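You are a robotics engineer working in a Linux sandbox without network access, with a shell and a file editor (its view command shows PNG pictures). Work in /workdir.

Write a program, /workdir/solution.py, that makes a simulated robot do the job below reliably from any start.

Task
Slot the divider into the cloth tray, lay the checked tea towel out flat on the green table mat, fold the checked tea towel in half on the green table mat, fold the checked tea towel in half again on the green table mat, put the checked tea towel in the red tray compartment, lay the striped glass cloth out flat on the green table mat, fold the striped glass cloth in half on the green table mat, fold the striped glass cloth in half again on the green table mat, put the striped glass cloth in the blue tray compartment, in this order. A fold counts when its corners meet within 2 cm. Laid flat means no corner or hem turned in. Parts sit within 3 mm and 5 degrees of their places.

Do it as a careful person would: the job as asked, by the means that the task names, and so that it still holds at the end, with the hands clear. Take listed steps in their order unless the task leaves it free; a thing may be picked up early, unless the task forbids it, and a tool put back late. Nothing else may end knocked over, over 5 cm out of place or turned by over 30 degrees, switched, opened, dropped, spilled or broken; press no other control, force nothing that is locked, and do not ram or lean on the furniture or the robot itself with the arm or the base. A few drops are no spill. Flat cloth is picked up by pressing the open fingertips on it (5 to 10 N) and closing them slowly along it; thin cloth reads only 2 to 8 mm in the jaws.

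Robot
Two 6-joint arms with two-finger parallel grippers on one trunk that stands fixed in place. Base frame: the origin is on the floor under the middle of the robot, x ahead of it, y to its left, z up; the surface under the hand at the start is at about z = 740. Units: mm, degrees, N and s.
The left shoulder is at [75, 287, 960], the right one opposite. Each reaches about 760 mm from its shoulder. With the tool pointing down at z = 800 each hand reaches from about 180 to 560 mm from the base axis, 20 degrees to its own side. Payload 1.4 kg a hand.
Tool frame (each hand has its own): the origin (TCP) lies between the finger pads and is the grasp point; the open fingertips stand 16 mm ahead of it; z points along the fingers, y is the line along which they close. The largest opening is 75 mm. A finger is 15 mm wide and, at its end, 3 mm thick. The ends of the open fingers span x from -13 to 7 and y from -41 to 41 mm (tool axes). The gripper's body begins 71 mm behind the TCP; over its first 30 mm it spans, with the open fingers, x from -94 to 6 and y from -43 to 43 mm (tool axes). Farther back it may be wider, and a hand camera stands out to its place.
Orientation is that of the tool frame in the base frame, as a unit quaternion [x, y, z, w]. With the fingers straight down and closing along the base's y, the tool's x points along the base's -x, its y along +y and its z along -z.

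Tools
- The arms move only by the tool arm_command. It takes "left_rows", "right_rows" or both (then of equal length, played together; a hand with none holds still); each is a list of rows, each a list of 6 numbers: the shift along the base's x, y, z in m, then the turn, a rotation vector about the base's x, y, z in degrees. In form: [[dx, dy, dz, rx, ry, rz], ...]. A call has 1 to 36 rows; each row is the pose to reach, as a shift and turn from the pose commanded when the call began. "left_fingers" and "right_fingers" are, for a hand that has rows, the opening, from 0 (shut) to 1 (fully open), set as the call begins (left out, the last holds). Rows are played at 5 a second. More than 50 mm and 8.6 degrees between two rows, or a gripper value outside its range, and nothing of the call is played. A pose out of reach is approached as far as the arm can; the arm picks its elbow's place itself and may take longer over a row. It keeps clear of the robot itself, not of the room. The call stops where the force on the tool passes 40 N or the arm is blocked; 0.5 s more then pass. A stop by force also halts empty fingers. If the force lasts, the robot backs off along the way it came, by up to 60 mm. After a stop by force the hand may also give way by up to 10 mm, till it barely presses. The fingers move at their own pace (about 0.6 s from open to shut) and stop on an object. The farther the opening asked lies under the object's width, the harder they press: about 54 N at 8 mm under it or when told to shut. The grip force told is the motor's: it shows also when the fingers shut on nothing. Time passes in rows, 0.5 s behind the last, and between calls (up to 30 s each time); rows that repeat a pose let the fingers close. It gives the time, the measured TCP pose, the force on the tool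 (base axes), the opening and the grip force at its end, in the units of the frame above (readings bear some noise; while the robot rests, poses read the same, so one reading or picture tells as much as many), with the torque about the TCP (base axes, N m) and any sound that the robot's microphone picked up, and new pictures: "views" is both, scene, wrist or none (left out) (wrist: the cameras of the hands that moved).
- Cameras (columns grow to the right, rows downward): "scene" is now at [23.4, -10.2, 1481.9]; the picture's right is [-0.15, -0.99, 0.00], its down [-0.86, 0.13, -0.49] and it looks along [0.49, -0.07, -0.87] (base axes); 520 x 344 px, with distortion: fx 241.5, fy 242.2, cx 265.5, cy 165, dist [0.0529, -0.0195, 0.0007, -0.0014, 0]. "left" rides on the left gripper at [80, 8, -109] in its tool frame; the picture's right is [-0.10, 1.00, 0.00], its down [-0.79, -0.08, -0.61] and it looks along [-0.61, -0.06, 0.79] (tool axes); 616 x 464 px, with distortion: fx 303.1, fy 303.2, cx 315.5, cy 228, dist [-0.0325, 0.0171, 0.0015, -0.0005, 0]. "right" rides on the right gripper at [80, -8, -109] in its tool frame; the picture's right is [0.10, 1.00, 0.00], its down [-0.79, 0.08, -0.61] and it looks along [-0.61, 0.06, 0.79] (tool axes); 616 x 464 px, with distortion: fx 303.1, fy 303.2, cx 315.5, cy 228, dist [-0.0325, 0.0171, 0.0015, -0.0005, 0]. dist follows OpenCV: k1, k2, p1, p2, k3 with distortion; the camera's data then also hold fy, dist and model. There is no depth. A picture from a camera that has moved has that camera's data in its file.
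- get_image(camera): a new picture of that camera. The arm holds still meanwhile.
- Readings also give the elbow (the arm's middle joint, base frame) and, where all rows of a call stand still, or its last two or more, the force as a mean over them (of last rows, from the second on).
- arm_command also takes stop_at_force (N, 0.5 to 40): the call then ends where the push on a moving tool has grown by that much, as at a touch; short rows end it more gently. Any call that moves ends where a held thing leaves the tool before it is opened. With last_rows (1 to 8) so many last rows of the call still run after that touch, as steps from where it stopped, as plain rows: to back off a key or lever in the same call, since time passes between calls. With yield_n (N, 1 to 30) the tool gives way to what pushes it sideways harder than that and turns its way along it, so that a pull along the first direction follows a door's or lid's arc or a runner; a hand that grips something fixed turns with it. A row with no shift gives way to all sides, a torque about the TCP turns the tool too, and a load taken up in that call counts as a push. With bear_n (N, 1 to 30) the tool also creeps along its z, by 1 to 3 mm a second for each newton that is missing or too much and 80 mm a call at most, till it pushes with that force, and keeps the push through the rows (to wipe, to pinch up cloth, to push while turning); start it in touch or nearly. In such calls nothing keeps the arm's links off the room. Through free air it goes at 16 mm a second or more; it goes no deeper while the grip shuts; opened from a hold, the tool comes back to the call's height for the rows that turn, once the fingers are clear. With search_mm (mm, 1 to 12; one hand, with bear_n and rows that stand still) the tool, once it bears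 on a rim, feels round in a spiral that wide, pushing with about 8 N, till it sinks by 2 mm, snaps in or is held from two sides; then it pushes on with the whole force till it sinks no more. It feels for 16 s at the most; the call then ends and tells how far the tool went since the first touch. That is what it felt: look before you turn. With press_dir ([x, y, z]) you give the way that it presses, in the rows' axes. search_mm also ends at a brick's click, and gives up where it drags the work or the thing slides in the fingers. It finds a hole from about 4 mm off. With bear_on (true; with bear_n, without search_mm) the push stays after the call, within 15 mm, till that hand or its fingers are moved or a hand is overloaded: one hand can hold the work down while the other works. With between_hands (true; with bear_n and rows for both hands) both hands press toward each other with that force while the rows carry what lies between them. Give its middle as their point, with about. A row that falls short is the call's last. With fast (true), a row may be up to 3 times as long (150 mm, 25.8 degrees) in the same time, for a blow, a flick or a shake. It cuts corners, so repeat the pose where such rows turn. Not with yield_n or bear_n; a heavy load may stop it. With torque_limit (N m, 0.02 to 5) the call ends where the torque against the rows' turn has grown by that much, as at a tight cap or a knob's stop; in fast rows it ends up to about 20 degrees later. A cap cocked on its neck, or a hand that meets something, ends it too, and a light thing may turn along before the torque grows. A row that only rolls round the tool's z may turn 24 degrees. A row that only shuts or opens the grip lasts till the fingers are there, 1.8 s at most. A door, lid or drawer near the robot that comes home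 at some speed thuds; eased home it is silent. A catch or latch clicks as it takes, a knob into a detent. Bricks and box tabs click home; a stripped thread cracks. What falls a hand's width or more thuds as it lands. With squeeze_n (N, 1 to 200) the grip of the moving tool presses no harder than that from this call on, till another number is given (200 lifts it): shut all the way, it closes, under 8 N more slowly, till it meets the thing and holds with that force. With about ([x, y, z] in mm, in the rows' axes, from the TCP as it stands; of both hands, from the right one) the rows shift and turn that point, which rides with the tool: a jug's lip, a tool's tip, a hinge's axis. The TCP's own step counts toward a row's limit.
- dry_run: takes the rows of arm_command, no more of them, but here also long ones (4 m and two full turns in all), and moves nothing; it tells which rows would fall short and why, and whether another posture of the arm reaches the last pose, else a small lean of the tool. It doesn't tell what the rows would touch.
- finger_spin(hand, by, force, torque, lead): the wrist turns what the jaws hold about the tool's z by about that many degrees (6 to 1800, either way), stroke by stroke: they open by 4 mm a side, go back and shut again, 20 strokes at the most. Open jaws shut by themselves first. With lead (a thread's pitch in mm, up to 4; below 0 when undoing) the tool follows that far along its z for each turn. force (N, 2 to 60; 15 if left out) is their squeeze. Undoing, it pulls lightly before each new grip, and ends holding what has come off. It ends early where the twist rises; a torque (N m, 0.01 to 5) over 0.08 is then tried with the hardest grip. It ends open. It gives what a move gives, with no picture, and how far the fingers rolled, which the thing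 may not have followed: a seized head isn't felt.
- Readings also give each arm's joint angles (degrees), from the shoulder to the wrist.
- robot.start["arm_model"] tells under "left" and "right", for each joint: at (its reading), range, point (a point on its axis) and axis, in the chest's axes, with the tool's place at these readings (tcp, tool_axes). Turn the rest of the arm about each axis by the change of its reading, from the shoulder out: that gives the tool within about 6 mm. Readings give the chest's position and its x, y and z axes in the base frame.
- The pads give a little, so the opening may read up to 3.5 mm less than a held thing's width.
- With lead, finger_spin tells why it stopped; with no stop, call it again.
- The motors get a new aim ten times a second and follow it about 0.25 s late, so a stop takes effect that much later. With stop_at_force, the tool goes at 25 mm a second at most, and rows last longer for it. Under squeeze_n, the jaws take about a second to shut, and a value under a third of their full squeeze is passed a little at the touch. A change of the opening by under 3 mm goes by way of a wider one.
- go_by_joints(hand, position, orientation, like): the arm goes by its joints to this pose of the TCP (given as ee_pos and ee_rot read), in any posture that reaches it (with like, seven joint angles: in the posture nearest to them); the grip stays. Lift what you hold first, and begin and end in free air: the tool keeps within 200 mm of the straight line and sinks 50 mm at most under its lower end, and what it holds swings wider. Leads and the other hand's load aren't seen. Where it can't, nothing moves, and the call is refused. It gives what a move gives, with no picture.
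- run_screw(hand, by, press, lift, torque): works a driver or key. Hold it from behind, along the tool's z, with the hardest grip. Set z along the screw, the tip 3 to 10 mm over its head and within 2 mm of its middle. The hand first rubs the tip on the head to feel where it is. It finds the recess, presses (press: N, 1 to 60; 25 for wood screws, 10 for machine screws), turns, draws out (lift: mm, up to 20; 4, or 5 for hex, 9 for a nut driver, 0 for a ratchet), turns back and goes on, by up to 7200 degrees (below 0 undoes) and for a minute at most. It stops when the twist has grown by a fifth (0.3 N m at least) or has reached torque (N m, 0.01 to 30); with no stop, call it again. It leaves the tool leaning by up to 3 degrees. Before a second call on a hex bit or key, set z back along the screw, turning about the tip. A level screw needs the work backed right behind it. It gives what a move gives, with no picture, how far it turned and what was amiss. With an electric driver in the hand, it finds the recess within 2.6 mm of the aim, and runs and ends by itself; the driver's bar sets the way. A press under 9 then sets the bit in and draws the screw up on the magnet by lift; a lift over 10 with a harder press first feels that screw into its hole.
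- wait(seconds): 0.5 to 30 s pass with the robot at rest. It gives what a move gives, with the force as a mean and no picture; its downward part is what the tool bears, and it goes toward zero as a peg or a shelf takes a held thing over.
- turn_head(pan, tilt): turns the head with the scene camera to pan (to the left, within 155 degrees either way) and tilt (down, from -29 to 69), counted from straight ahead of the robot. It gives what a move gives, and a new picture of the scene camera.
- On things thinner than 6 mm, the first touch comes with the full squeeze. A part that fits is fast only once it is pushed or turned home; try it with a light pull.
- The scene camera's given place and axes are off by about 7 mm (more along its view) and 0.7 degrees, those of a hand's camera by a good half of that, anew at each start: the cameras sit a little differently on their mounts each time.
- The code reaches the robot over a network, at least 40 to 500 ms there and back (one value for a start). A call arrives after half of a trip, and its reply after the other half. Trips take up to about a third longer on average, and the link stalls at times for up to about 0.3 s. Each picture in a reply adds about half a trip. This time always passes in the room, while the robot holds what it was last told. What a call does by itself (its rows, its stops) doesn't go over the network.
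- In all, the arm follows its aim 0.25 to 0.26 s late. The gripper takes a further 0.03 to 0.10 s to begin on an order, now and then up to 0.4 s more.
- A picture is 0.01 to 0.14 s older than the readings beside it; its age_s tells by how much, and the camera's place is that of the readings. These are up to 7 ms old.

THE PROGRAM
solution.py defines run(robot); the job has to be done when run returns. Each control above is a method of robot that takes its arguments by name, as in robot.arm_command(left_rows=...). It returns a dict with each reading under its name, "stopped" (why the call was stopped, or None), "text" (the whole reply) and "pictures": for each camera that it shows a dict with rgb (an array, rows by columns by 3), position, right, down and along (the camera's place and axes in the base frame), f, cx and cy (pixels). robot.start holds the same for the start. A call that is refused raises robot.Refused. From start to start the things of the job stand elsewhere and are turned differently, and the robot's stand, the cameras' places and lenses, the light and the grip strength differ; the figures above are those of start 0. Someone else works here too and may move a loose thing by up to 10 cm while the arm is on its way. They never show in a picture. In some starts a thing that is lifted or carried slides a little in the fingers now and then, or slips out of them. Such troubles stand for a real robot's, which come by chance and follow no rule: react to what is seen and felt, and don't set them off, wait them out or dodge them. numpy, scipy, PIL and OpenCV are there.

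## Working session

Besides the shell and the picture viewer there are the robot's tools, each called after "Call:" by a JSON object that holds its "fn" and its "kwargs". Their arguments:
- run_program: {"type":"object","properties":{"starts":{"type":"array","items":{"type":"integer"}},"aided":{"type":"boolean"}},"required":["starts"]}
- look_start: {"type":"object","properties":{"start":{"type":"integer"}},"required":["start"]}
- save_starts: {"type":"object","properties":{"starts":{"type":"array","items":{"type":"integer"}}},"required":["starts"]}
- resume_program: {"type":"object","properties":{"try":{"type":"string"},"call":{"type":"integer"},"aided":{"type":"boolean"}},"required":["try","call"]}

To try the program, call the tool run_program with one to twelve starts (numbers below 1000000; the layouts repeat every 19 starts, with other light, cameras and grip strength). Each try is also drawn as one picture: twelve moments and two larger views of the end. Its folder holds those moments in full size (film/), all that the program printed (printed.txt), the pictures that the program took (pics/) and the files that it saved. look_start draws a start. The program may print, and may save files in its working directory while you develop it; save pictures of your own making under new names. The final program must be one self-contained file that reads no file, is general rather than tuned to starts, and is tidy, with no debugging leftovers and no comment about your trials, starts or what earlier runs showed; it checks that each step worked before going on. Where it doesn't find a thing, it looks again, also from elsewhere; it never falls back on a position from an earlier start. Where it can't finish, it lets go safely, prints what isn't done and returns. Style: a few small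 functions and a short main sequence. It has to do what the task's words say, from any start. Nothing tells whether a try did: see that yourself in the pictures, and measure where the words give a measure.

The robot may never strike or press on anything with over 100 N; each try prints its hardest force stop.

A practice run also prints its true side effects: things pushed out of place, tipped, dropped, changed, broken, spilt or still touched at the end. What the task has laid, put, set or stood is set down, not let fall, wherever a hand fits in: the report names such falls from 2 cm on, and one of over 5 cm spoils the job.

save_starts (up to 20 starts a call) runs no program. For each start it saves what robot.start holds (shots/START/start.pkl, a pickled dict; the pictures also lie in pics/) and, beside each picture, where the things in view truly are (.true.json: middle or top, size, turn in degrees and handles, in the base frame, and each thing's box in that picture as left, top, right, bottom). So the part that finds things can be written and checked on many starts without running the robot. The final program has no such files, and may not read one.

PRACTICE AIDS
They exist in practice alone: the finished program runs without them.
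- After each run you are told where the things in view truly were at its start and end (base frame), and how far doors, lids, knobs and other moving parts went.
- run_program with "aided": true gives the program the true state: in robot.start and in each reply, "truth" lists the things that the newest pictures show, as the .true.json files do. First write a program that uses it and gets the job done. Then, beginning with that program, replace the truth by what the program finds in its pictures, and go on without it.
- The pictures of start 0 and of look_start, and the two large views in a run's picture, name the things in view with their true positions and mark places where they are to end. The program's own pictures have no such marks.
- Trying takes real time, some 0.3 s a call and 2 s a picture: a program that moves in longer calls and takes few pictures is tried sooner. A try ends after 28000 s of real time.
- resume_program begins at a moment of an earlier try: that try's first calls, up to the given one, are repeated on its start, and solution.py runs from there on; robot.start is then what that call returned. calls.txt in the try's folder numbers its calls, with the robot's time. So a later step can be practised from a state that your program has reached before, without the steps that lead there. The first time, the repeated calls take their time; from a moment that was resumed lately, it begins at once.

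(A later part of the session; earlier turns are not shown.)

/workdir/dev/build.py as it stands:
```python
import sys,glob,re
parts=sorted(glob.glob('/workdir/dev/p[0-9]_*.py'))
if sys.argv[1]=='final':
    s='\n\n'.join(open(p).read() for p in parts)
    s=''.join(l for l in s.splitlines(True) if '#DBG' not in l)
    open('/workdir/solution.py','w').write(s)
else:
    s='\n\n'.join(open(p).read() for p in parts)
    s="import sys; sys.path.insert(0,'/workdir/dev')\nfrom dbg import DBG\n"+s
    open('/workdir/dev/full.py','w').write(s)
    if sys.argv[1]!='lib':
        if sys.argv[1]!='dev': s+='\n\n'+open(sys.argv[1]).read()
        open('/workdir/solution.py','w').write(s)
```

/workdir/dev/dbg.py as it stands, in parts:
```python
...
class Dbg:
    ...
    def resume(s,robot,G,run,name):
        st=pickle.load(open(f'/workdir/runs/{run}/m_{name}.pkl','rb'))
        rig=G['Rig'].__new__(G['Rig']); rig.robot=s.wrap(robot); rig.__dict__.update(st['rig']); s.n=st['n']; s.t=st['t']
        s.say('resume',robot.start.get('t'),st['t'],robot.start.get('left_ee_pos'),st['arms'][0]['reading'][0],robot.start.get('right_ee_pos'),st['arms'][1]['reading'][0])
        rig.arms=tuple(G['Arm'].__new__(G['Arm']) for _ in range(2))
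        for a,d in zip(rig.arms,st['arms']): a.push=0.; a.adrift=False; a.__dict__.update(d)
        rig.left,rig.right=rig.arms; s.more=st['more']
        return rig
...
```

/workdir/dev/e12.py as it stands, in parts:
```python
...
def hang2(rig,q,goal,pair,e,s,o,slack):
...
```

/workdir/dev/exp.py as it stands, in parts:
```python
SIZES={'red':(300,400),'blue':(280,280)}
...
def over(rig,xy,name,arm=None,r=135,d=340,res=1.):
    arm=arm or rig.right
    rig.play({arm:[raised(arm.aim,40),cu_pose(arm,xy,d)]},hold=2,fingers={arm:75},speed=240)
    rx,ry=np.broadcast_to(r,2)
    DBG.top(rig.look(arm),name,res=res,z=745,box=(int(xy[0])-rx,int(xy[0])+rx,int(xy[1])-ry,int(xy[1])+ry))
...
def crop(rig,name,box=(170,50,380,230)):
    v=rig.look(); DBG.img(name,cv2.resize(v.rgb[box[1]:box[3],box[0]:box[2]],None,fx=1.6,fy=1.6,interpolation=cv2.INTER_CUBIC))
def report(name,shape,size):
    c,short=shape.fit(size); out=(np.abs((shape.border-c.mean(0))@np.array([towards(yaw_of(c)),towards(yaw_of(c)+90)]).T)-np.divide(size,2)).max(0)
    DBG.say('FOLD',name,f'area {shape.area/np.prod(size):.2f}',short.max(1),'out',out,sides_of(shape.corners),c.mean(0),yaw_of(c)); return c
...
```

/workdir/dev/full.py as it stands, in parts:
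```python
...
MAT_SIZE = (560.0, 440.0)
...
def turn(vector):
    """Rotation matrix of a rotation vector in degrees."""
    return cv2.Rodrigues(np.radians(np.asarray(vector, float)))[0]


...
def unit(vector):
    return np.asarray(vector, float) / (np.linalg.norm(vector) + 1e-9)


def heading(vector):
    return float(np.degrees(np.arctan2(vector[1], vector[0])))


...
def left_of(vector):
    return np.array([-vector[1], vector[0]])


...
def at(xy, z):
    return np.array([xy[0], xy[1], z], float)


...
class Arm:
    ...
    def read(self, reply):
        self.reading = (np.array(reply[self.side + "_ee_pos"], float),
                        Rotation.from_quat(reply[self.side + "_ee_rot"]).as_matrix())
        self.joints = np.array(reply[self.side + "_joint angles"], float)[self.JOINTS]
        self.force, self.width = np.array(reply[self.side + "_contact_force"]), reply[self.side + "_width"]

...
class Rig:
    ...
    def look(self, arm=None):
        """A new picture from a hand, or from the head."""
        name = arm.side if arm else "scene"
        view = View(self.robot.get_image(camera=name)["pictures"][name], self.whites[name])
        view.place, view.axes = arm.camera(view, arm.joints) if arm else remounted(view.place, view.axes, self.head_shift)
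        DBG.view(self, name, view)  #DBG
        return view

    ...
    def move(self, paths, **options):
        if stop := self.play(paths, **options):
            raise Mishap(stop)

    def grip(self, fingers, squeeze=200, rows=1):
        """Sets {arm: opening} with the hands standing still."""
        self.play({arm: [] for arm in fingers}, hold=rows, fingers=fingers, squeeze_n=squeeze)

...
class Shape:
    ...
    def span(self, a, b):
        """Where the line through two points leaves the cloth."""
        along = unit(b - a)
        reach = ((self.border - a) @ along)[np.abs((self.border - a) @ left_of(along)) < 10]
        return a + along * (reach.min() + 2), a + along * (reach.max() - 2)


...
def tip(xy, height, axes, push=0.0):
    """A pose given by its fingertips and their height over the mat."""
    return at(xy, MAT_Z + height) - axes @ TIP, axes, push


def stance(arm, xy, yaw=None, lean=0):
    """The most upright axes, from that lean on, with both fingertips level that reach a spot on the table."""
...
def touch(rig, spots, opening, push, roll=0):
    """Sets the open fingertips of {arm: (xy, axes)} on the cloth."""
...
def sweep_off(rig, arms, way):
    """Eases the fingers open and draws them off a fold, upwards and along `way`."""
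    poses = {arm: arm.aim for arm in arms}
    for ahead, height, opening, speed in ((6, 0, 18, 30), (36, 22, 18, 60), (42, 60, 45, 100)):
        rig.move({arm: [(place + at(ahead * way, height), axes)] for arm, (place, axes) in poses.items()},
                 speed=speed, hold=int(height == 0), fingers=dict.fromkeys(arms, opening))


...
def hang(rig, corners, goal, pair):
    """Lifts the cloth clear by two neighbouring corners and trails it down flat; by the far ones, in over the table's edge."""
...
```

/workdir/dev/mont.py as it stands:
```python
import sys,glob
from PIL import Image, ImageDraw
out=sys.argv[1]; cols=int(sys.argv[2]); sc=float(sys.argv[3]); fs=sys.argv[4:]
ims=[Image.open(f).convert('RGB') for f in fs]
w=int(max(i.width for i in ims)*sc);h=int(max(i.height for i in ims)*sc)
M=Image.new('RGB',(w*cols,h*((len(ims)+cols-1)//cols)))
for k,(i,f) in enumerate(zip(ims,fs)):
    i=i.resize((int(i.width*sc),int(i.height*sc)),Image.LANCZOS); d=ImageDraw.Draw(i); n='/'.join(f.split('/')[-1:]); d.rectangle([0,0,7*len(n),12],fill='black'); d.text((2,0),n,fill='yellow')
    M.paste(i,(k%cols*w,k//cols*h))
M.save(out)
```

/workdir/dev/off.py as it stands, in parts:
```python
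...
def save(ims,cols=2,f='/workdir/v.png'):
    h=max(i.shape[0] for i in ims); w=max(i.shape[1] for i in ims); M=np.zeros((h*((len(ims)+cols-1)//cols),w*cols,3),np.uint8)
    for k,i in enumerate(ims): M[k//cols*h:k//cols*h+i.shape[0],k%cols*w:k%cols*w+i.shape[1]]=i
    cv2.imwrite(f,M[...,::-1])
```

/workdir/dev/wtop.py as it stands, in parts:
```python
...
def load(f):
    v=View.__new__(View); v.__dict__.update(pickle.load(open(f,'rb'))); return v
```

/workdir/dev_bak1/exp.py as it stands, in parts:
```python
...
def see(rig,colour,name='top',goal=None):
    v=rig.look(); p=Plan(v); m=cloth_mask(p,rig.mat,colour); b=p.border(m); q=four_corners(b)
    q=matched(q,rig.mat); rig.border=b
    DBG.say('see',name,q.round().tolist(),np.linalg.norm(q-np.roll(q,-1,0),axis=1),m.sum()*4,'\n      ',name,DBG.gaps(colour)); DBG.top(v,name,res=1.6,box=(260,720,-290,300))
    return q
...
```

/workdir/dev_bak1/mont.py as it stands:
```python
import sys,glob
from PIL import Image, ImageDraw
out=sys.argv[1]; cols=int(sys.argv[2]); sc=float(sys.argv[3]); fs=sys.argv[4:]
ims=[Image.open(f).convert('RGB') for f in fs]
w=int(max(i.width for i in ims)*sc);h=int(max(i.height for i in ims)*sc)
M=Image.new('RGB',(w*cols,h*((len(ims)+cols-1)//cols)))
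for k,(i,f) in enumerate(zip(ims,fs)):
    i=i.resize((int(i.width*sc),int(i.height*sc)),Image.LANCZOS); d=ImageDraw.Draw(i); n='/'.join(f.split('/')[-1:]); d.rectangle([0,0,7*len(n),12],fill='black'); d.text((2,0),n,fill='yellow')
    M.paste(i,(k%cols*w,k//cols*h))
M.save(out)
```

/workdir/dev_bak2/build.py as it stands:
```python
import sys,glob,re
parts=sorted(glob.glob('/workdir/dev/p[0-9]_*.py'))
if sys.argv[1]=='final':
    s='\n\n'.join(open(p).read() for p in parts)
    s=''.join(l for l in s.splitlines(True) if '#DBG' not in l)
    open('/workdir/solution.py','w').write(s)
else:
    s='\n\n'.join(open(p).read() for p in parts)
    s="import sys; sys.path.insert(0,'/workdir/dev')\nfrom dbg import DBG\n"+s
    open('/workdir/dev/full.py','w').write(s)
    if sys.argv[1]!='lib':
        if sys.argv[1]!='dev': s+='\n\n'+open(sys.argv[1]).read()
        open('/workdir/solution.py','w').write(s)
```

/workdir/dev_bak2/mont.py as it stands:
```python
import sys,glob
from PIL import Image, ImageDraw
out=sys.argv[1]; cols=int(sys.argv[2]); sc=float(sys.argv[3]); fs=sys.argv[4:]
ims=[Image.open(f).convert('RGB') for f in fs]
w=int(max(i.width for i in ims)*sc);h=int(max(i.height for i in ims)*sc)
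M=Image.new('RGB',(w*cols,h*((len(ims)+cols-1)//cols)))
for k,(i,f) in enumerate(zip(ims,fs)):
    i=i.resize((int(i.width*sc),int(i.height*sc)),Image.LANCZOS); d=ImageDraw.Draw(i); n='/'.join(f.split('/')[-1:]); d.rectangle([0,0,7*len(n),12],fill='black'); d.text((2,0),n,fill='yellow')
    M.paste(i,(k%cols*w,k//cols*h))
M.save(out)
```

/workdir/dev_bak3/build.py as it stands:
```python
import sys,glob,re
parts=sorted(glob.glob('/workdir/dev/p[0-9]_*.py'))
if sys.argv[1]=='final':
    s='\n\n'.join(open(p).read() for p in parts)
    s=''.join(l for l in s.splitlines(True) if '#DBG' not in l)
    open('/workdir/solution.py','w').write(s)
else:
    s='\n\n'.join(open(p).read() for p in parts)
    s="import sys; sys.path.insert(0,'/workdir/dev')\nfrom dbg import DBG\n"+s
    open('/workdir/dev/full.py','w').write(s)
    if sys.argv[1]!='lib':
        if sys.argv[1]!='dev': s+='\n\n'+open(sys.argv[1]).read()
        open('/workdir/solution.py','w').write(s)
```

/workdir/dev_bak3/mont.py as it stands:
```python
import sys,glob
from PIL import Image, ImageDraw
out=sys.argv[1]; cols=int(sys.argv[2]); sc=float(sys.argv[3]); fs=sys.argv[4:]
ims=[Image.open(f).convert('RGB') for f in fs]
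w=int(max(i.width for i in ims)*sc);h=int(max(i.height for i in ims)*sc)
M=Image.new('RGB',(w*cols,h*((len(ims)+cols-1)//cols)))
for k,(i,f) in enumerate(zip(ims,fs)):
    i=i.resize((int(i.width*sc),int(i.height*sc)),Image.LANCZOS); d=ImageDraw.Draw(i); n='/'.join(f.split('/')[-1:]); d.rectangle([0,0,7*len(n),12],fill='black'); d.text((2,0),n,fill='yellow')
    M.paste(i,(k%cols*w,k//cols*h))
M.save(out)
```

```bash
cd /workdir; cat dev/e7.py; echo ------; cat dev/e9.py; ls runs/027*/x_* runs/029_start*/x_* | head -60
```

```text
exec(open('/workdir/dev/exp.py').read())
def midfold(rig,q,opening,along,off=0):
    L,R=rig.arms; a,b=ends_of(rig,(q[1]+q[2])/2,(q[0]+q[3])/2); u=unit(b-a); lay=-left_of(u); y=heading(u); half=150
    ins=40 if along else 26
    spots={L:(a+ins*u+off*lay,facing(y+90 if along else y,0)),R:(b-ins*u+off*lay,facing(y+90 if along else y+180,0))}
    if along: spots={h:(xy-10*unit(ax[:2,0])*-1,ax) for h,(xy,ax) in spots.items()}
    def carry(*steps,**o): rig.move({h:[tip(xy+ahead*lay-h.sign*sp*u,MAT_Z+z,ax) for ahead,z,sp in steps] for h,(xy,ax) in spots.items()},**o)
    if pinch(rig,spots,opening,8):
        back=-.45*half; s=-opening/2 if along else 0
        carry((0,40,2+s),(0,half+5,2+s),(back,half+5,2+s),speed=100,hold=3)
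        carry((back+.13*half,.86*half,2+s),(back+.8*half,.23*half,2+s),(back+1.05*half,9,2+s),(back+1.15*half,4,s),speed=80,hold=1)
        rig.grip({L:16,R:16} if not along else {L:opening,R:opening})
        carry((back+1.15*half+35,5,0),(back+1.15*half+40,40,0),speed=60)
def cornerfold(rig,q,opening,yaw,ins):
    L,R=rig.arms; lay=unit(q[2]+q[3]-q[0]-q[1]); ks={L:(1,2),R:(0,3)}
    def pt(k,a,b): return q[k]+unit(q[{0:3,3:0,1:2,2:1}[k]]-q[k])*a+unit(q[k^1]-q[k])*b
    spots={h:(pt(k,*ins),stance(h,pt(k,*ins),-h.sign*yaw,range(8,50,4))) for h,(k,t) in ks.items()}
    if pinch(rig,spots,opening,8):
        def P(h,s,z):
            xy,ax=spots[h]; e=pt(ks[h][1],ins[0]+8,ins[1]+opening/2*np.cos(np.radians(yaw)))
            return tip(xy+(e-xy)*s,MAT_Z+z,turn([0,-s*(30+np.degrees(np.arcsin(ax[0,2])))*-1*-1,0]).T@ax if False else turn([0,-s*(-25-np.degrees(np.arcsin(ax[0,2]))),0])@ax)
        rig.move({h:[P(h,s,z) for s,z in((0,25),(.2,80),(.5,100),(.8,65),(1,25),(1,7))] for h in ks},speed=100,hold=2)
        rig.look(L); rig.grip({L:opening,R:opening})
        rig.move({h:[P(h,1.15,10),P(h,1.17,50)] for h in ks},speed=60)
def run(robot):
    V=DBG.variant(99,'b')
    rig=DBG.resume(robot,globals(),'020_start1','flat'); DBG.watch=''; L,R=rig.arms; DBG.say('VARIANT',V)
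    q=see(rig,'red')
    [lambda:midfold(rig,q,50,0),lambda:midfold(rig,q,38,0),lambda:midfold(rig,q,64,0),lambda:midfold(rig,q,50,1),
     lambda:cornerfold(rig,q,50,0,(10,35)),lambda:cornerfold(rig,q,50,45,(22,22))][V]()
    rig.park(); q=see(rig,'red','half')
    close_ups(rig,{L:q[1],R:q[0]} if V<4 else {L:q[2],R:q[3]})
------
exec(open('/workdir/dev/exp.py').read())
def run(robot):
    V=DBG.variant(10,'d'); rig=begin(robot); L,R=rig.arms; DBG.say('VARIANT',V)
    colour=['red','blue'][V%2]; T=place_for(rig,SIZES[colour]); tray=spot_tray(rig.look(),0)
    fetch(rig,see(rig,colour,'a'),T+([20,25] if colour=='red' else [0,0]),3,V%4==0); rig.park()
    hang(rig,see(rig,colour,'fetch'),T,(2,3),[0,45][V//2%2]); rig.park()
    q=smooth(rig,colour); DBG.mark(rig,'flat',tray=tray)
    o=[38,46][V//2%2]
    fold1(rig,q,o); rig.park(); q=see(rig,colour,'half'); DBG.mark(rig,'half',tray=tray)
    if V in(3,7): fold2one(rig,q,o)
    else: fold2(rig,q,o,24 if colour=='red' else 18)
    rig.park(); q=see(rig,colour,'quarter'); DBG.mark(rig,'quarter',tray=tray)
    close_ups(rig,{R:q.mean(0)},'cuq',r=135,d=270,res=1.)
    put(rig,q,tray,colour,['right','left','near','corner','open'][V//2])
runs/027_start1/x_093_scene.png
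runs/027_start1/x_093_top.png
runs/027_start1/x_100_left.png
runs/027_start1/x_104_half.png
runs/027_start1/x_104_scene.png
runs/027_start1/x_106_cul.png
runs/027_start1/x_106_left.png
runs/027_start1/x_107_cur.png
runs/027_start1/x_107_right.png
runs/029_start0/x_054_scene.png
runs/029_start0/x_055_a.png
runs/029_start0/x_055_scene.png
runs/029_start0/x_064_fetch.png
runs/029_start0/x_064_scene.png
runs/029_start1/x_054_scene.png
runs/029_start1/x_055_a.png
runs/029_start1/x_055_scene.png
runs/029_start1/x_064_fetch.png
runs/029_start1/x_064_scene.png
runs/029_start1/x_076_scene.png
runs/029_start1/x_076_sm.png
runs/029_start1/x_083_scene.png
runs/029_start1/x_083_sm.png
runs/029_start1/x_090_scene.png
runs/029_start1/x_090_sm.png
runs/029_start1/x_097_scene.png
runs/029_start1/x_097_sm.png
runs/029_start1/x_104_scene.png
runs/029_start1/x_104_sm.png
runs/029_start1/x_122_half.png
runs/029_start1/x_122_scene.png
runs/029_start1/x_134_quarter.png
runs/029_start1/x_134_scene.png
runs/029_start1/x_137_cuqr.png
runs/029_start1/x_137_right.png
runs/029_start1/x_145_scene.png
runs/029_start1/x_150_putr.png
runs/029_start1/x_150_right.png
runs/029_start10/x_054_scene.png
runs/029_start10/x_055_a.png
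runs/029_start10/x_055_scene.png
runs/029_start10/x_064_fetch.png
runs/029_start10/x_064_scene.png
runs/029_start10/x_076_scene.png
runs/029_start10/x_076_sm.png
runs/029_start10/x_083_scene.png
runs/029_start10/x_083_sm.png
runs/029_start10/x_090_scene.png
runs/029_start10/x_090_sm.png
runs/029_start10/x_097_scene.png
runs/029_start10/x_097_sm.png
runs/029_start10/x_104_scene.png
runs/029_start10/x_104_sm.png
runs/029_start10/x_122_half.png
runs/029_start10/x_122_scene.png
runs/029_start2/x_054_scene.png
runs/029_start2/x_055_a.png
runs/029_start2/x_055_scene.png
runs/029_start2/x_064_fetch.png
runs/029_start2/x_064_scene.png
```

```bash
cd /workdir; python3 dev/mont.py v.png 4 0.7 runs/026_start1/x_*_{left,half,cul,cur}.png runs/027_start1/x_*_{left,half,cul,cur}.png 2>&1 | tail -1; ls runs/026_start1/x_*
```

```text
runs/026_start1/x_093_scene.png
runs/026_start1/x_093_top.png
runs/026_start1/x_100_left.png
runs/026_start1/x_104_half.png
runs/026_start1/x_104_scene.png
runs/026_start1/x_106_cul.png
runs/026_start1/x_106_left.png
runs/026_start1/x_107_cur.png
runs/026_start1/x_107_right.png
```

View /workdir/v.png

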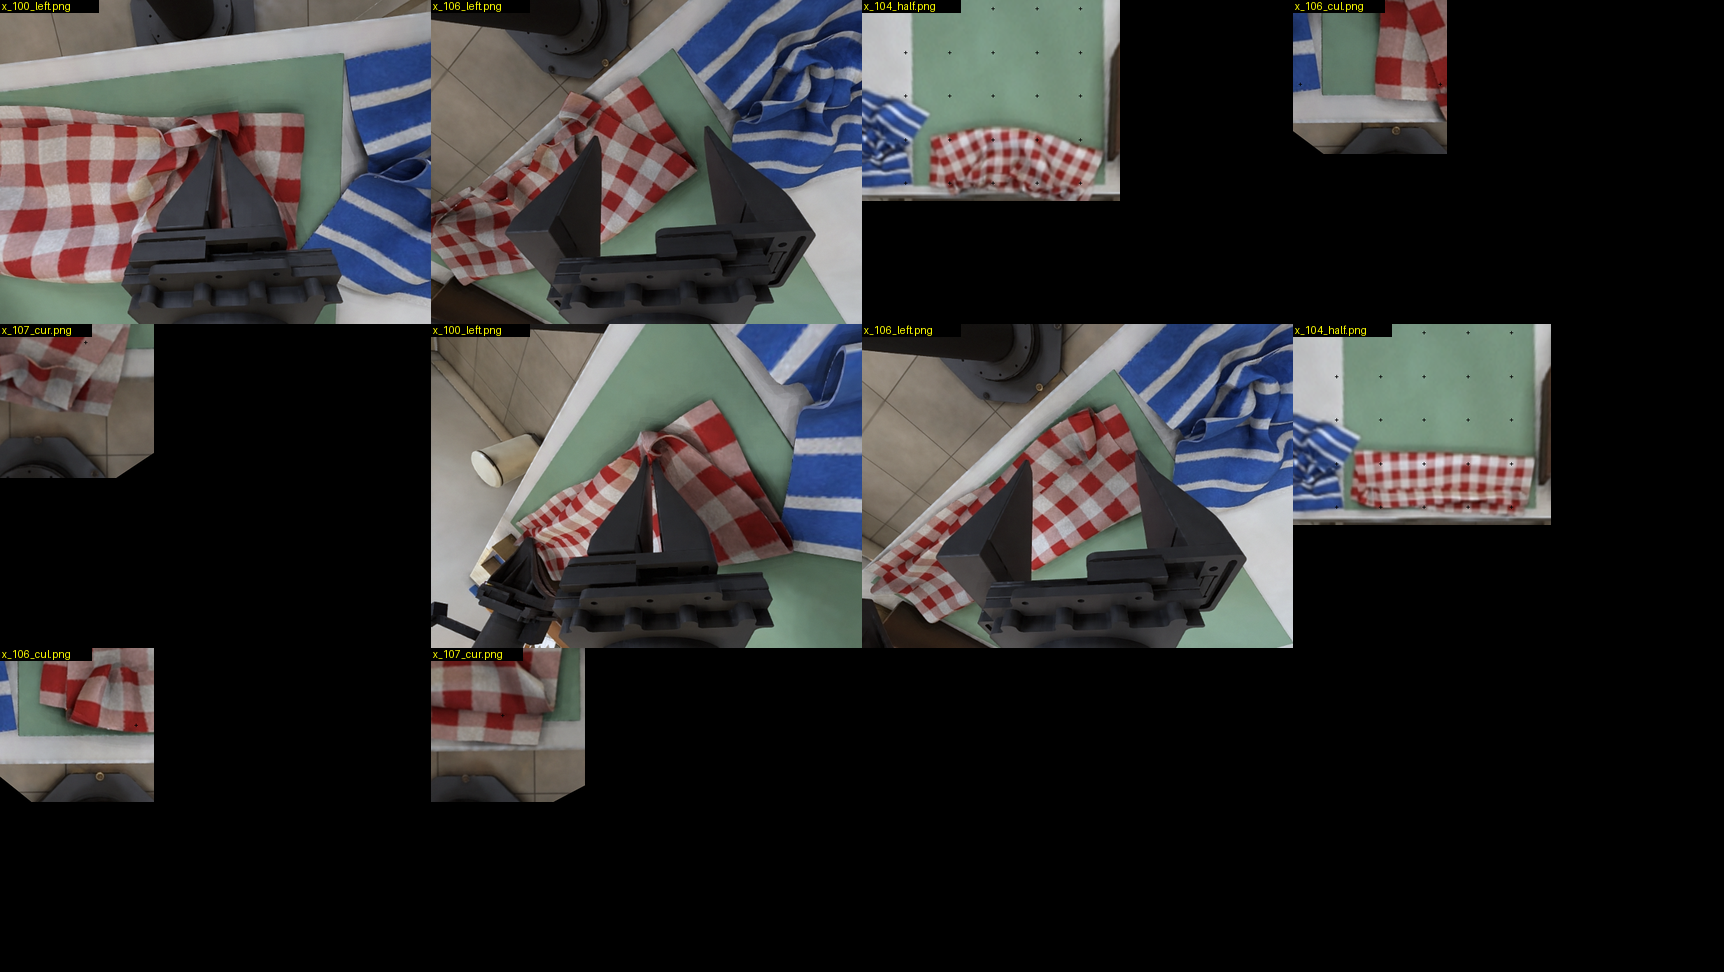

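```bash
cd /workdir; python3 - <<'E'
import glob,re
from PIL import Image, ImageDraw
rows=[]
for s in (141,143,145,147,144,152):
    d=f'runs/053_start{s}'
    p=sorted(glob.glob(d+'/x_*pinch2.png'))[0]; h=sorted(glob.glob(d+'/x_*hang2.png'))[0]; q=sorted(glob.glob(d+'/x_*quarter.png'))[0]
    P=Image.open(p); H=Image.open(h); Q=Image.open(q)
    a=P.crop((0,130,370,400)); b=P.crop((370,130,740,400)); c=H.crop((100,120,520,464)).resize((330,270)); e=H.crop((716,120,1136,464)).resize((330,270)); f=H.crop((1232,0,1759,464)).resize((306,270))
    r=Image.new('RGB',(370*2+660+306+270,270)); x=0
    for i in (a,b,c,e,f,Q): r.paste(i,(x,0)); x+=i.width
    ImageDraw.Draw(r).text((2,2),str(s),fill='yellow'); rows.append(r)
M=Image.new('RGB',(rows[0].width,270*len(rows)))
for k,r in enumerate(rows): M.paste(r,(0,270*k))
M.save('v.png')
E
```

```text
(no output)
```

View /workdir/v.png

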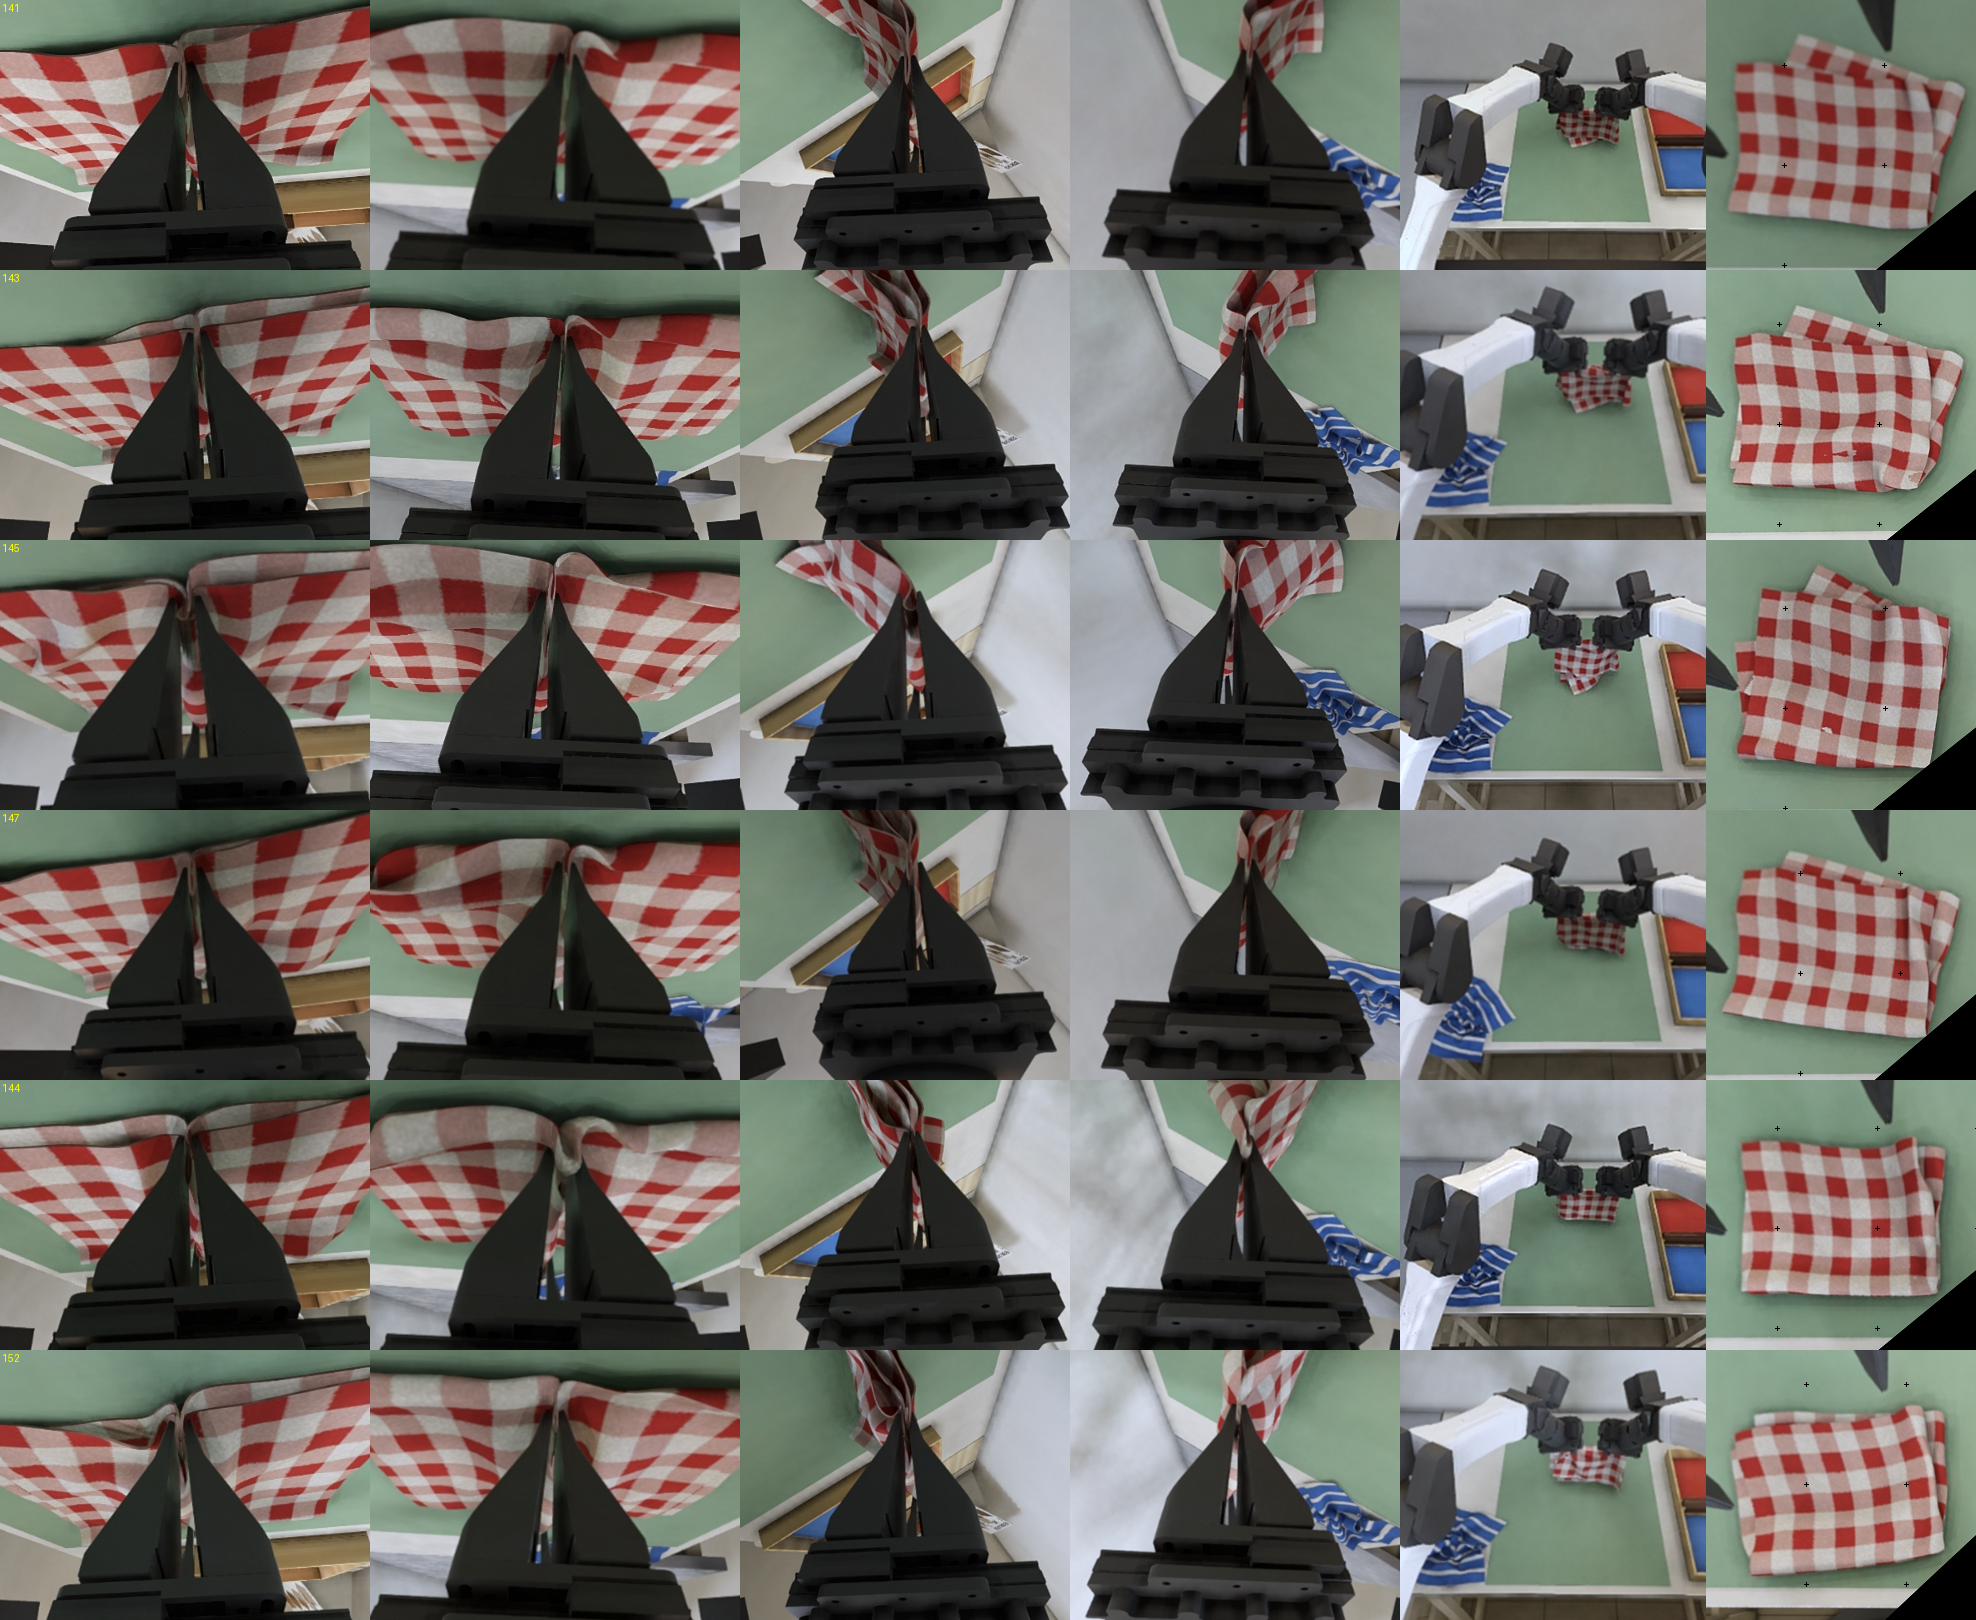

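```bash
cd /workdir; python3 - <<'E'
import glob,re
for d in sorted(glob.glob('runs/053_start*')):
    L=open(d+'/log.txt').read().split('\n')
    for col in ('red','blue'):
        i=[k for k,l in enumerate(L) if 'MARK half'+col in l]
        if not i: continue
        out=[]
        for l in L[i[0]:i[0]+22]:
            if 'FOLD' in l: out.append(re.sub(r'\s+',' ',l.split('FOLD')[1])[:70]); break
            m=re.findall(r'Fz(-?\d+) w([\d.]+) t(-?[\d.]+)',l)
            if len(m)==2 and ('pinch' in l or 'fold_cross' in l): out.append('/'.join(x[1] for x in m))
            elif len(m)==2 and 'touch' in l: last=m
        print(d[-3:],col,'F',[x[0] for x in last],'t',[x[2] for x in last],*out)
E
```

```text
141 red F ['8', '7'] t ['-0.5', '0.7'] 5.7/12.5 3.0/2.6 3.0/2.6 3.0/2.9  quarter area 1.21 [10. 10. 3.8 3.8] out [21.8 20.2] [219.1 152. 199.9
142 red F ['7', '7'] t ['-0.7', '0.9'] 10.9/12.7 3.5/4.2 3.5/2.9 3.5/2.9  quarter area 1.25 [7.5 7.5 3.1 3.1] out [21.7 11.5] [182.5 176.7 204.
142 blue F ['5', '8'] t ['-0.5', '0.4'] 4.0/10.7 4.0/2.9 4.0/2.9 3.9/2.9  quarter area 1.08 [6.6 7.5 7.5 6.3] out [4.3 9.4] [142.1 130.1 143.2 
143 red F ['7', '7'] t ['-0.3', '0.7'] 7.0/3.4 3.3/2.7 3.3/2.7 3.3/2.7  quarter area 1.22 [ 9.7 9.7 13.6 13.6] out [22.9 20.5] [229.3 154.3 1
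144 red F ['8', '7'] t ['-0.4', '0.7'] 6.1/14.6 3.7/6.6 3.7/3.4 3.7/3.4  quarter area 1.07 [2. 3.8 5.9 5.9] out [10.8 7.3] [212.7 152.6 186. 1
145 red F ['7', '7'] t ['-1.0', '0.4'] 13.2/13.1 8.4/3.2 8.0/3.2 8.0/3.2  quarter area 1.25 [4.4 5.8 3.5 1.9] out [36. 14.6] [199.7 174.3 191.6
145 blue F ['7', '8'] t ['-0.6', '0.4'] 5.4/13.6 3.8/3.1 3.7/3.1 3.7/3.1  quarter area 1.12 [7.4 7.4 7.1 7.1] out [8.8 9.1] [135.6 146.9 138. 1
146 red F ['6', '7'] t ['-0.3', '0.4'] 11.0/14.1 3.2/3.1 3.1/3.1 3.1/3.1  quarter area 1.09 [ 3.8 15.7 15.7 4.9] out [11. 9.3] [202.5 142.8 181
146 blue F ['6', '7'] t ['-0.3', '0.6'] 4.2/5.0 3.0/3.1 3.0/3.1 3.0/3.1  quarter area 1.21 [2. 0.8 9. 9. ] out [11.6 15.8] [161.6 140.6 146.9 
147 red F ['9', '8'] t ['5.3', '0.2'] 2.5/3.7 1.8/3.2 3.2/3.2 3.2/3.2  quarter area 1.16 [6.9 6.9 2.5 2.5] out [14.3 14.3] [209.6 150.5 194.
147 blue F ['7', '8'] t ['-0.3', '0.5'] 4.5/3.6 3.2/2.7 3.1/2.7 3.0/2.6  quarter area 1.11 [0.2 1. 1.6 1.6] out [10.2 5.4] [142. 138.8 141.7 1
148 red F ['8', '6'] t ['-0.6', '0.6'] 13.3/5.6 3.7/5.6 3.7/3.3 3.7/3.3  quarter area 1.13 [1. 1. 2.9 2.9] out [10.7 8.2] [198.4 157.1 201.4 1
149 red F ['6', '8'] t ['-0.6', '0.8'] 5.9/5.7 3.6/3.0 3.1/3.0 3.1/3.0  quarter area 1.16 [2.2 3.8 5.2 5.2] out [11.6 15.8] [214.1 150.6 196.
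149 blue F ['8', '7'] t ['-0.7', '0.8'] 4.3/12.5 3.1/7.4 3.2/2.7 3.0/2.7  quarter area 1.04 [11.1 10.9 10.9 8.7] out [ 3.3 11.3] [142. 119.4 14
150 red F ['7', '8'] t ['-0.8', '0.5'] 12.6/8.1 3.4/8.1 3.1/3.3 3.1/3.3  quarter area 1.20 [ 5.3 5.3 -0.6 2.2] out [11.7 15.2] [210.5 143. 206
150 blue F ['8', '7'] t ['-0.8', '0.4'] 6.5/6.2 6.5/6.2 3.5/2.6 3.5/2.6  quarter area 1.18 [11. 11. 1.8 1.8] out [14. 12.7] [123.1 163.3 146.2
151 red F ['7', '7'] t ['-1.0', '1.1'] 4.9/12.6 4.9/2.9 3.4/2.9 3.4/2.9  quarter area 1.19 [ 9. -0. 1.8 9. ] out [14.5 17.3] [190.3 168.9 197.
151 blue F ['7', '6'] t ['-0.8', '0.7'] 12.6/10.0 4.0/6.3 3.6/3.4 3.6/3.4  quarter area 1.15 [ 4.6 6.8 11.7 11.7] out [ 8.4 17.3] [142.6 152.8 1
152 red F ['7', '8'] t ['-0.1', '0.5'] 10.0/5.9 4.5/3.4 4.5/3.2 4.4/3.2  quarter area 1.11 [ 5.2 10.8 10.8 9.4] out [ 9.7 13.3] [212.1 144.9 1
152 blue F ['7', '8'] t ['-0.6', '0.4'] 12.5/7.6 8.2/3.4 4.0/3.3 4.0/3.3  quarter area 1.06 [ 6.6 5. 12.1 12.1] out [ 6.2 13.5] [138.9 140.2 12
```

```bash
cd /workdir; grep -h "MARK half\|MARK flat" runs/053_start14[1357]/log.txt; cat >> dev/exp.py <<'E'
def back(robot):
    import glob,pickle
    for f in glob.glob('/workdir/runs/0[4-9]*/m_*.pkl')+glob.glob('/workdir/runs/1*/m_*.pkl'):
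        st=pickle.load(open(f,'rb'))
        if abs(st['t']-robot.start['t'])<.3 and np.abs(st['arms'][0]['reading'][0]-robot.start['left_ee_pos']).max()<.4 and np.abs(st['arms'][1]['reading'][0]-robot.start['right_ee_pos']).max()<.4:
            run,name=f.split('/')[-2],f.split('/')[-1][2:-4]
            rig=DBG.resume(robot,globals(),run,name); DBG.say('FROM',run,name); DBG.watch=''; return rig,name
    raise SystemExit('no mark')
E
cat > dev/e26.py <<'E'
exec(open('/workdir/dev/exp.py').read())
def cross(rig,shape,size,opening=72,push=7,soft=6,hard=50,dl=24,dr=24,lean=24,sp=4):
    ends = shape.span(shape.corners[1:3].mean(0), shape.corners[[0, 3]].mean(0))
    along, lay = unit(ends[1] - ends[0]), -left_of(unit(ends[1] - ends[0]))
    spots = {arm: (xy := end + arm.sign * depth * along + 2 * lay, stance(arm, xy, heading(arm.sign * along), lean)) for arm, end, depth in zip(rig.arms, ends,(dl,dr))}
    drop, last = size[0] / 2 - opening/2, np.mean(ends, 0)[0] - (rig.mat_centre[0] - MAT_SIZE[0] / 2 + 75)
    first = last - drop - 15
    def carry(*steps, **options):
        rig.move({arm: [tip(xy + ahead * lay - arm.sign * spread * along, height, turn(tilt * at(left_of(lay), 0)) @ axes) for ahead, height, spread, tilt in steps] for arm, (xy, axes) in spots.items()}, **options)
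    ims=[]
    def pic(): ims.append(np.vstack([rig.look(a).rgb[0:330,165:465] for a in rig.arms]))
    touch(rig,spots,opening,push); pic()
    rig.grip(dict.fromkeys(spots, 0), squeeze=soft, rows=8); pic()
    rig.grip(dict.fromkeys(spots, 0), squeeze=hard); pic()
    carry((0, 25, 0, 0),speed=100); pic()
    carry((0, 60, sp, 0),speed=100); pic()
    carry((0, drop + 25, sp, 10),speed=100); pic()
    carry((first - 110, drop + 25, sp, 30), speed=100, hold=2)
    DBG.img('seq',np.hstack(ims)); crop(rig,'hang')
    carry((first - 110, drop + 5, sp, 30), (first, drop - 20, sp, 30), (first + 0.4 * drop, 0.6 * drop, sp, 38),
          (first + 0.8 * drop, 0.28 * drop, sp, 45), (last - 8, 12, sp, 45), (last, 9, 0, 45), speed=70, hold=1)
    sweep_off(rig, spots, lay)
@guarded
def run(robot):
    rig,name=back(robot); colour=name[4:]; size=np.multiply(SIZES[colour],(1,.5))
    shape=see(rig,colour)
    cross(rig,shape,size)
    shape=see(rig,colour); q=report('quarter',shape,size*(.5,1)); over(rig,q.mean(0),'quarter')
E
python3 dev/build.py dev/e26.py
```

```text
[128 246s] MARK flatred call 128 real 600
[150 305s] MARK halfred call 150 real 820
[119 237s] MARK flatred call 119 real 558
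[141 297s] MARK halfred call 141 real 808
[133 235s] MARK flatred call 133 real 602
[155 289s] MARK halfred call 155 real 817
[224 434s] MARK flatblue call 224 real 1262
[246 486s] MARK halfblue call 246 real 1345
[140 226s] MARK flatred call 140 real 608
[162 276s] MARK halfred call 162 real 804
[230 415s] MARK flatblue call 230 real 1276
[252 465s] MARK halfblue call 252 real 1360
```

Call:
{"fn": "resume_program", "kwargs": {"try": "053_start141", "call": 150}}

```text
start 141: the program crashed; ended at 300 s after 0 calls; force stops 0; side effects: none; picture: runs/055_start141/film.png
truly, at the start (base frame, mm): cloth tray middle [573.0, -420.0, 760.0], turned -90.0 degrees; tray divider middle [467.0, -271.0, 766.0], turned 0.0 degrees; checked tea towel middle [607.0, 301.0, 754.0]; green table mat top [575.0, -30.0, 741.0], turned -90.0 degrees; red tray compartment top [671.0, -420.0, 746.0], turned -90.0 degrees; striped glass cloth middle [397.0, 305.0, 750.0]; blue tray compartment top [475.0, -421.0, 746.0], turned -90.0 degrees; lemon curd jar middle [385.0, -660.0, 766.0], turned -90.0 degrees; plum jam jar middle [375.0, -755.0, 766.0], turned -90.0 degrees; shortbread box middle [505.0, -660.0, 756.0], turned 3.0 degrees; fudge box middle [490.0, -750.0, 755.0], turned -4.0 degrees
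truly, at the end (base frame, mm): cloth tray middle [573.0, -420.0, 760.0], turned -90.0 degrees; tray divider middle [573.0, -420.0, 772.0], turned -90.0 degrees; checked tea towel middle [489.0, -177.0, 752.0]; green table mat top [575.0, -30.0, 741.0], turned -90.0 degrees; red tray compartment top [671.0, -420.0, 746.0], turned -90.0 degrees; striped glass cloth middle [399.0, 299.0, 750.0]; blue tray compartment top [475.0, -421.0, 746.0], turned -90.0 degrees; lemon curd jar middle [385.0, -660.0, 766.0], turned -90.0 degrees; shortbread box middle [505.0, -660.0, 756.0], turned 3.0 degrees; plum jam jar middle [375.0, -755.0, 766.0], turned -90.0 degrees
no mark
```

```bash
cd /workdir; ls runs | tail -2
```

```text
054_start137
055_start141
```

```bash
cd /workdir; sed -n '145,153p' runs/053_start141/calls.txt | cut -c1-150; python3 -c "
import pickle
st=pickle.load(open('runs/053_start141/m_halfred.pkl','rb')); print(st['t'],st['n'],st['arms'][0]['reading'][0])"; tail -3 runs/055_start141/calls.txt | cut -c1-150; grep -n "MARK" runs/047_start137/log.txt; head -2 runs/054_start137/log.txt
```

```text
145 295.6 s arm_command
146 295.9 s get_image
147 299.7 s arm_command
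148 300.0 s get_image
149 303.4 s arm_command
150 304.6 s wait
151 309.1 s arm_command
152 310.6 s arm_command
153 312.6 s arm_command
304.6 150 [319.5 359.5 960.3]
148 295.2 s get_image
149 298.4 s arm_command
150 299.7 s wait
23:[53 68s] MARK cal call 53 real 89
86:[107 189s] MARK flatred call 107 real 286
107:[129 246s] MARK halfred call 129 real 386
122:[147 292s] MARK quarterred call 147 real 478
177:[206 425s] MARK flatblue call 206 real 746
198:[228 479s] MARK halfblue call 228 real 847
213:[246 526s] MARK quarterblue call 246 real 944
[53 68s] resume 185.2 67.7 [325.4, 366.3, 958.4] [210.  542.7 960.7] [325.7, -348.5, 960.1] [ 218.2 -507.   961.5]
[501 186s]   . again.park |l [323.8 356.  960.1] e[-0.3 -0.3  0.1] Fz-1 w8.4 t-0.1 |r [ 324.  -356.3  960. ] e[-0.1 -0.2 -0. ] Fz-1 w7.7 t0.0 
```

```bash
cd /workdir; python3 - <<'E'
s=open('dev/exp.py').read()
i=s.index('def back(robot):')
s=s[:i]+'''def back(robot):
    import glob,pickle
    def cost(f):
        st=pickle.load(open(f,'rb'))
        return abs(st['t']*.984-robot.start['t'])/3+sum(np.abs(a['reading'][0]-robot.start[a['side']+'_ee_pos']).sum() for a in st['arms'])
    f=min(glob.glob('/workdir/runs/04[7-9]*/m_*.pkl')+glob.glob('/workdir/runs/0[5-9]*/m_*.pkl')+glob.glob('/workdir/runs/1*/m_*.pkl'),key=cost)
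    run,name=f.split('/')[-2],f.split('/')[-1][2:-4]
    rig=DBG.resume(robot,globals(),run,name); DBG.say('FROM',run,name,cost(f)); print(run,name); DBG.watch=''; return rig,name
'''
open('dev/exp.py','w').write(s)
E
```

```text
(no output)
```

Call:
{"fn": "resume_program", "kwargs": {"try": "053_start141", "call": 150}}

```text
start 141: the program ran to its end; ended at 302 s after 2 calls; force stops 0; side effects: none; picture: runs/056_start141/film.png
truly, at the start (base frame, mm): cloth tray middle [573.0, -420.0, 760.0], turned -90.0 degrees; tray divider middle [467.0, -271.0, 766.0], turned 0.0 degrees; checked tea towel middle [607.0, 301.0, 754.0]; green table mat top [575.0, -30.0, 741.0], turned -90.0 degrees; red tray compartment top [671.0, -420.0, 746.0], turned -90.0 degrees; striped glass cloth middle [397.0, 305.0, 750.0]; blue tray compartment top [475.0, -421.0, 746.0], turned -90.0 degrees; lemon curd jar middle [385.0, -660.0, 766.0], turned -90.0 degrees; plum jam jar middle [375.0, -755.0, 766.0], turned -90.0 degrees; shortbread box middle [505.0, -660.0, 756.0], turned 3.0 degrees; fudge box middle [490.0, -750.0, 755.0], turned -4.0 degrees
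truly, at the end (base frame, mm): cloth tray middle [573.0, -420.0, 760.0], turned -90.0 degrees; tray divider middle [573.0, -420.0, 772.0], turned -90.0 degrees; checked tea towel middle [489.0, -177.0, 752.0]; green table mat top [575.0, -30.0, 741.0], turned -90.0 degrees; red tray compartment top [671.0, -420.0, 746.0], turned -90.0 degrees; striped glass cloth middle [399.0, 299.0, 750.0]; blue tray compartment top [475.0, -421.0, 746.0], turned -90.0 degrees; lemon curd jar middle [385.0, -660.0, 766.0], turned -90.0 degrees; shortbread box middle [505.0, -660.0, 756.0], turned 3.0 degrees; plum jam jar middle [375.0, -755.0, 766.0], turned -90.0 degrees
053_start141 halfred
```

```bash
cd /workdir; d=$(ls -d runs/* | tail -1); cut -c1-200 $d/log.txt; python3 - $d <<'E'
import sys,glob
from PIL import Image
d=sys.argv[1]; a=Image.open(glob.glob(d+'/x_*seq.png')[0]); b=Image.open(glob.glob(d+'/x_*hang.png')[0]); c=Image.open(glob.glob(d+'/x_*quarter.png')[0])
M=Image.new('RGB',(a.width+340,660)); M.paste(a,(0,0)); M.paste(b,(a.width,0)); M.paste(c,(a.width,330)); M.save('v.png')
E
```

```text
[150 305s] resume 299.7 304.6 [319.4, 359.3, 960.7] [319.5 359.5 960.3] [324.2, -351.7, 957.9] [ 324.  -352.   957.7]
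[150 305s] FROM 053_start141 halfred 1.41
[151 301s]   . see.park |l [323.8 356.4 961.4] e[-0.3  0.2  1.4] Fz0 w74.9 t-0.1 |r [ 323.9 -354.   958.1] e[-0.2  2.2 -1.9] Fz1 w45.0 t0.4 
[152 301s] CRASH Traceback (most recent call last):
  File "<string>", line 20, in g
  File "solution.py", line 1193, in run
    cross(rig,shape,size)
    ~~~~~^^^^^^^^^^^^^^^^
  File "solution.py", line 1171, in cross
    spots = {arm: (xy := end + arm.sign * depth * along + 2 * lay, stance(arm, xy, heading(arm.sign * along), lean)) for arm, end, depth in zip(rig.arms, ends,(dl,dr))}
                                                                   ~~~~~~^^^^^^^^^^^^^^^^^^^^^^^^^^^^^^^^^^^^^^^^^^
  File "solution.py", line 870, in stance
    raise Mishap("a spot on the cloth is out of reach")
<run_path>.Mishap: a spot on the cloth is out of reach
Traceback (most recent call last):
  File "<stdin>", line 3, in <module>
IndexError: list index out of range
```

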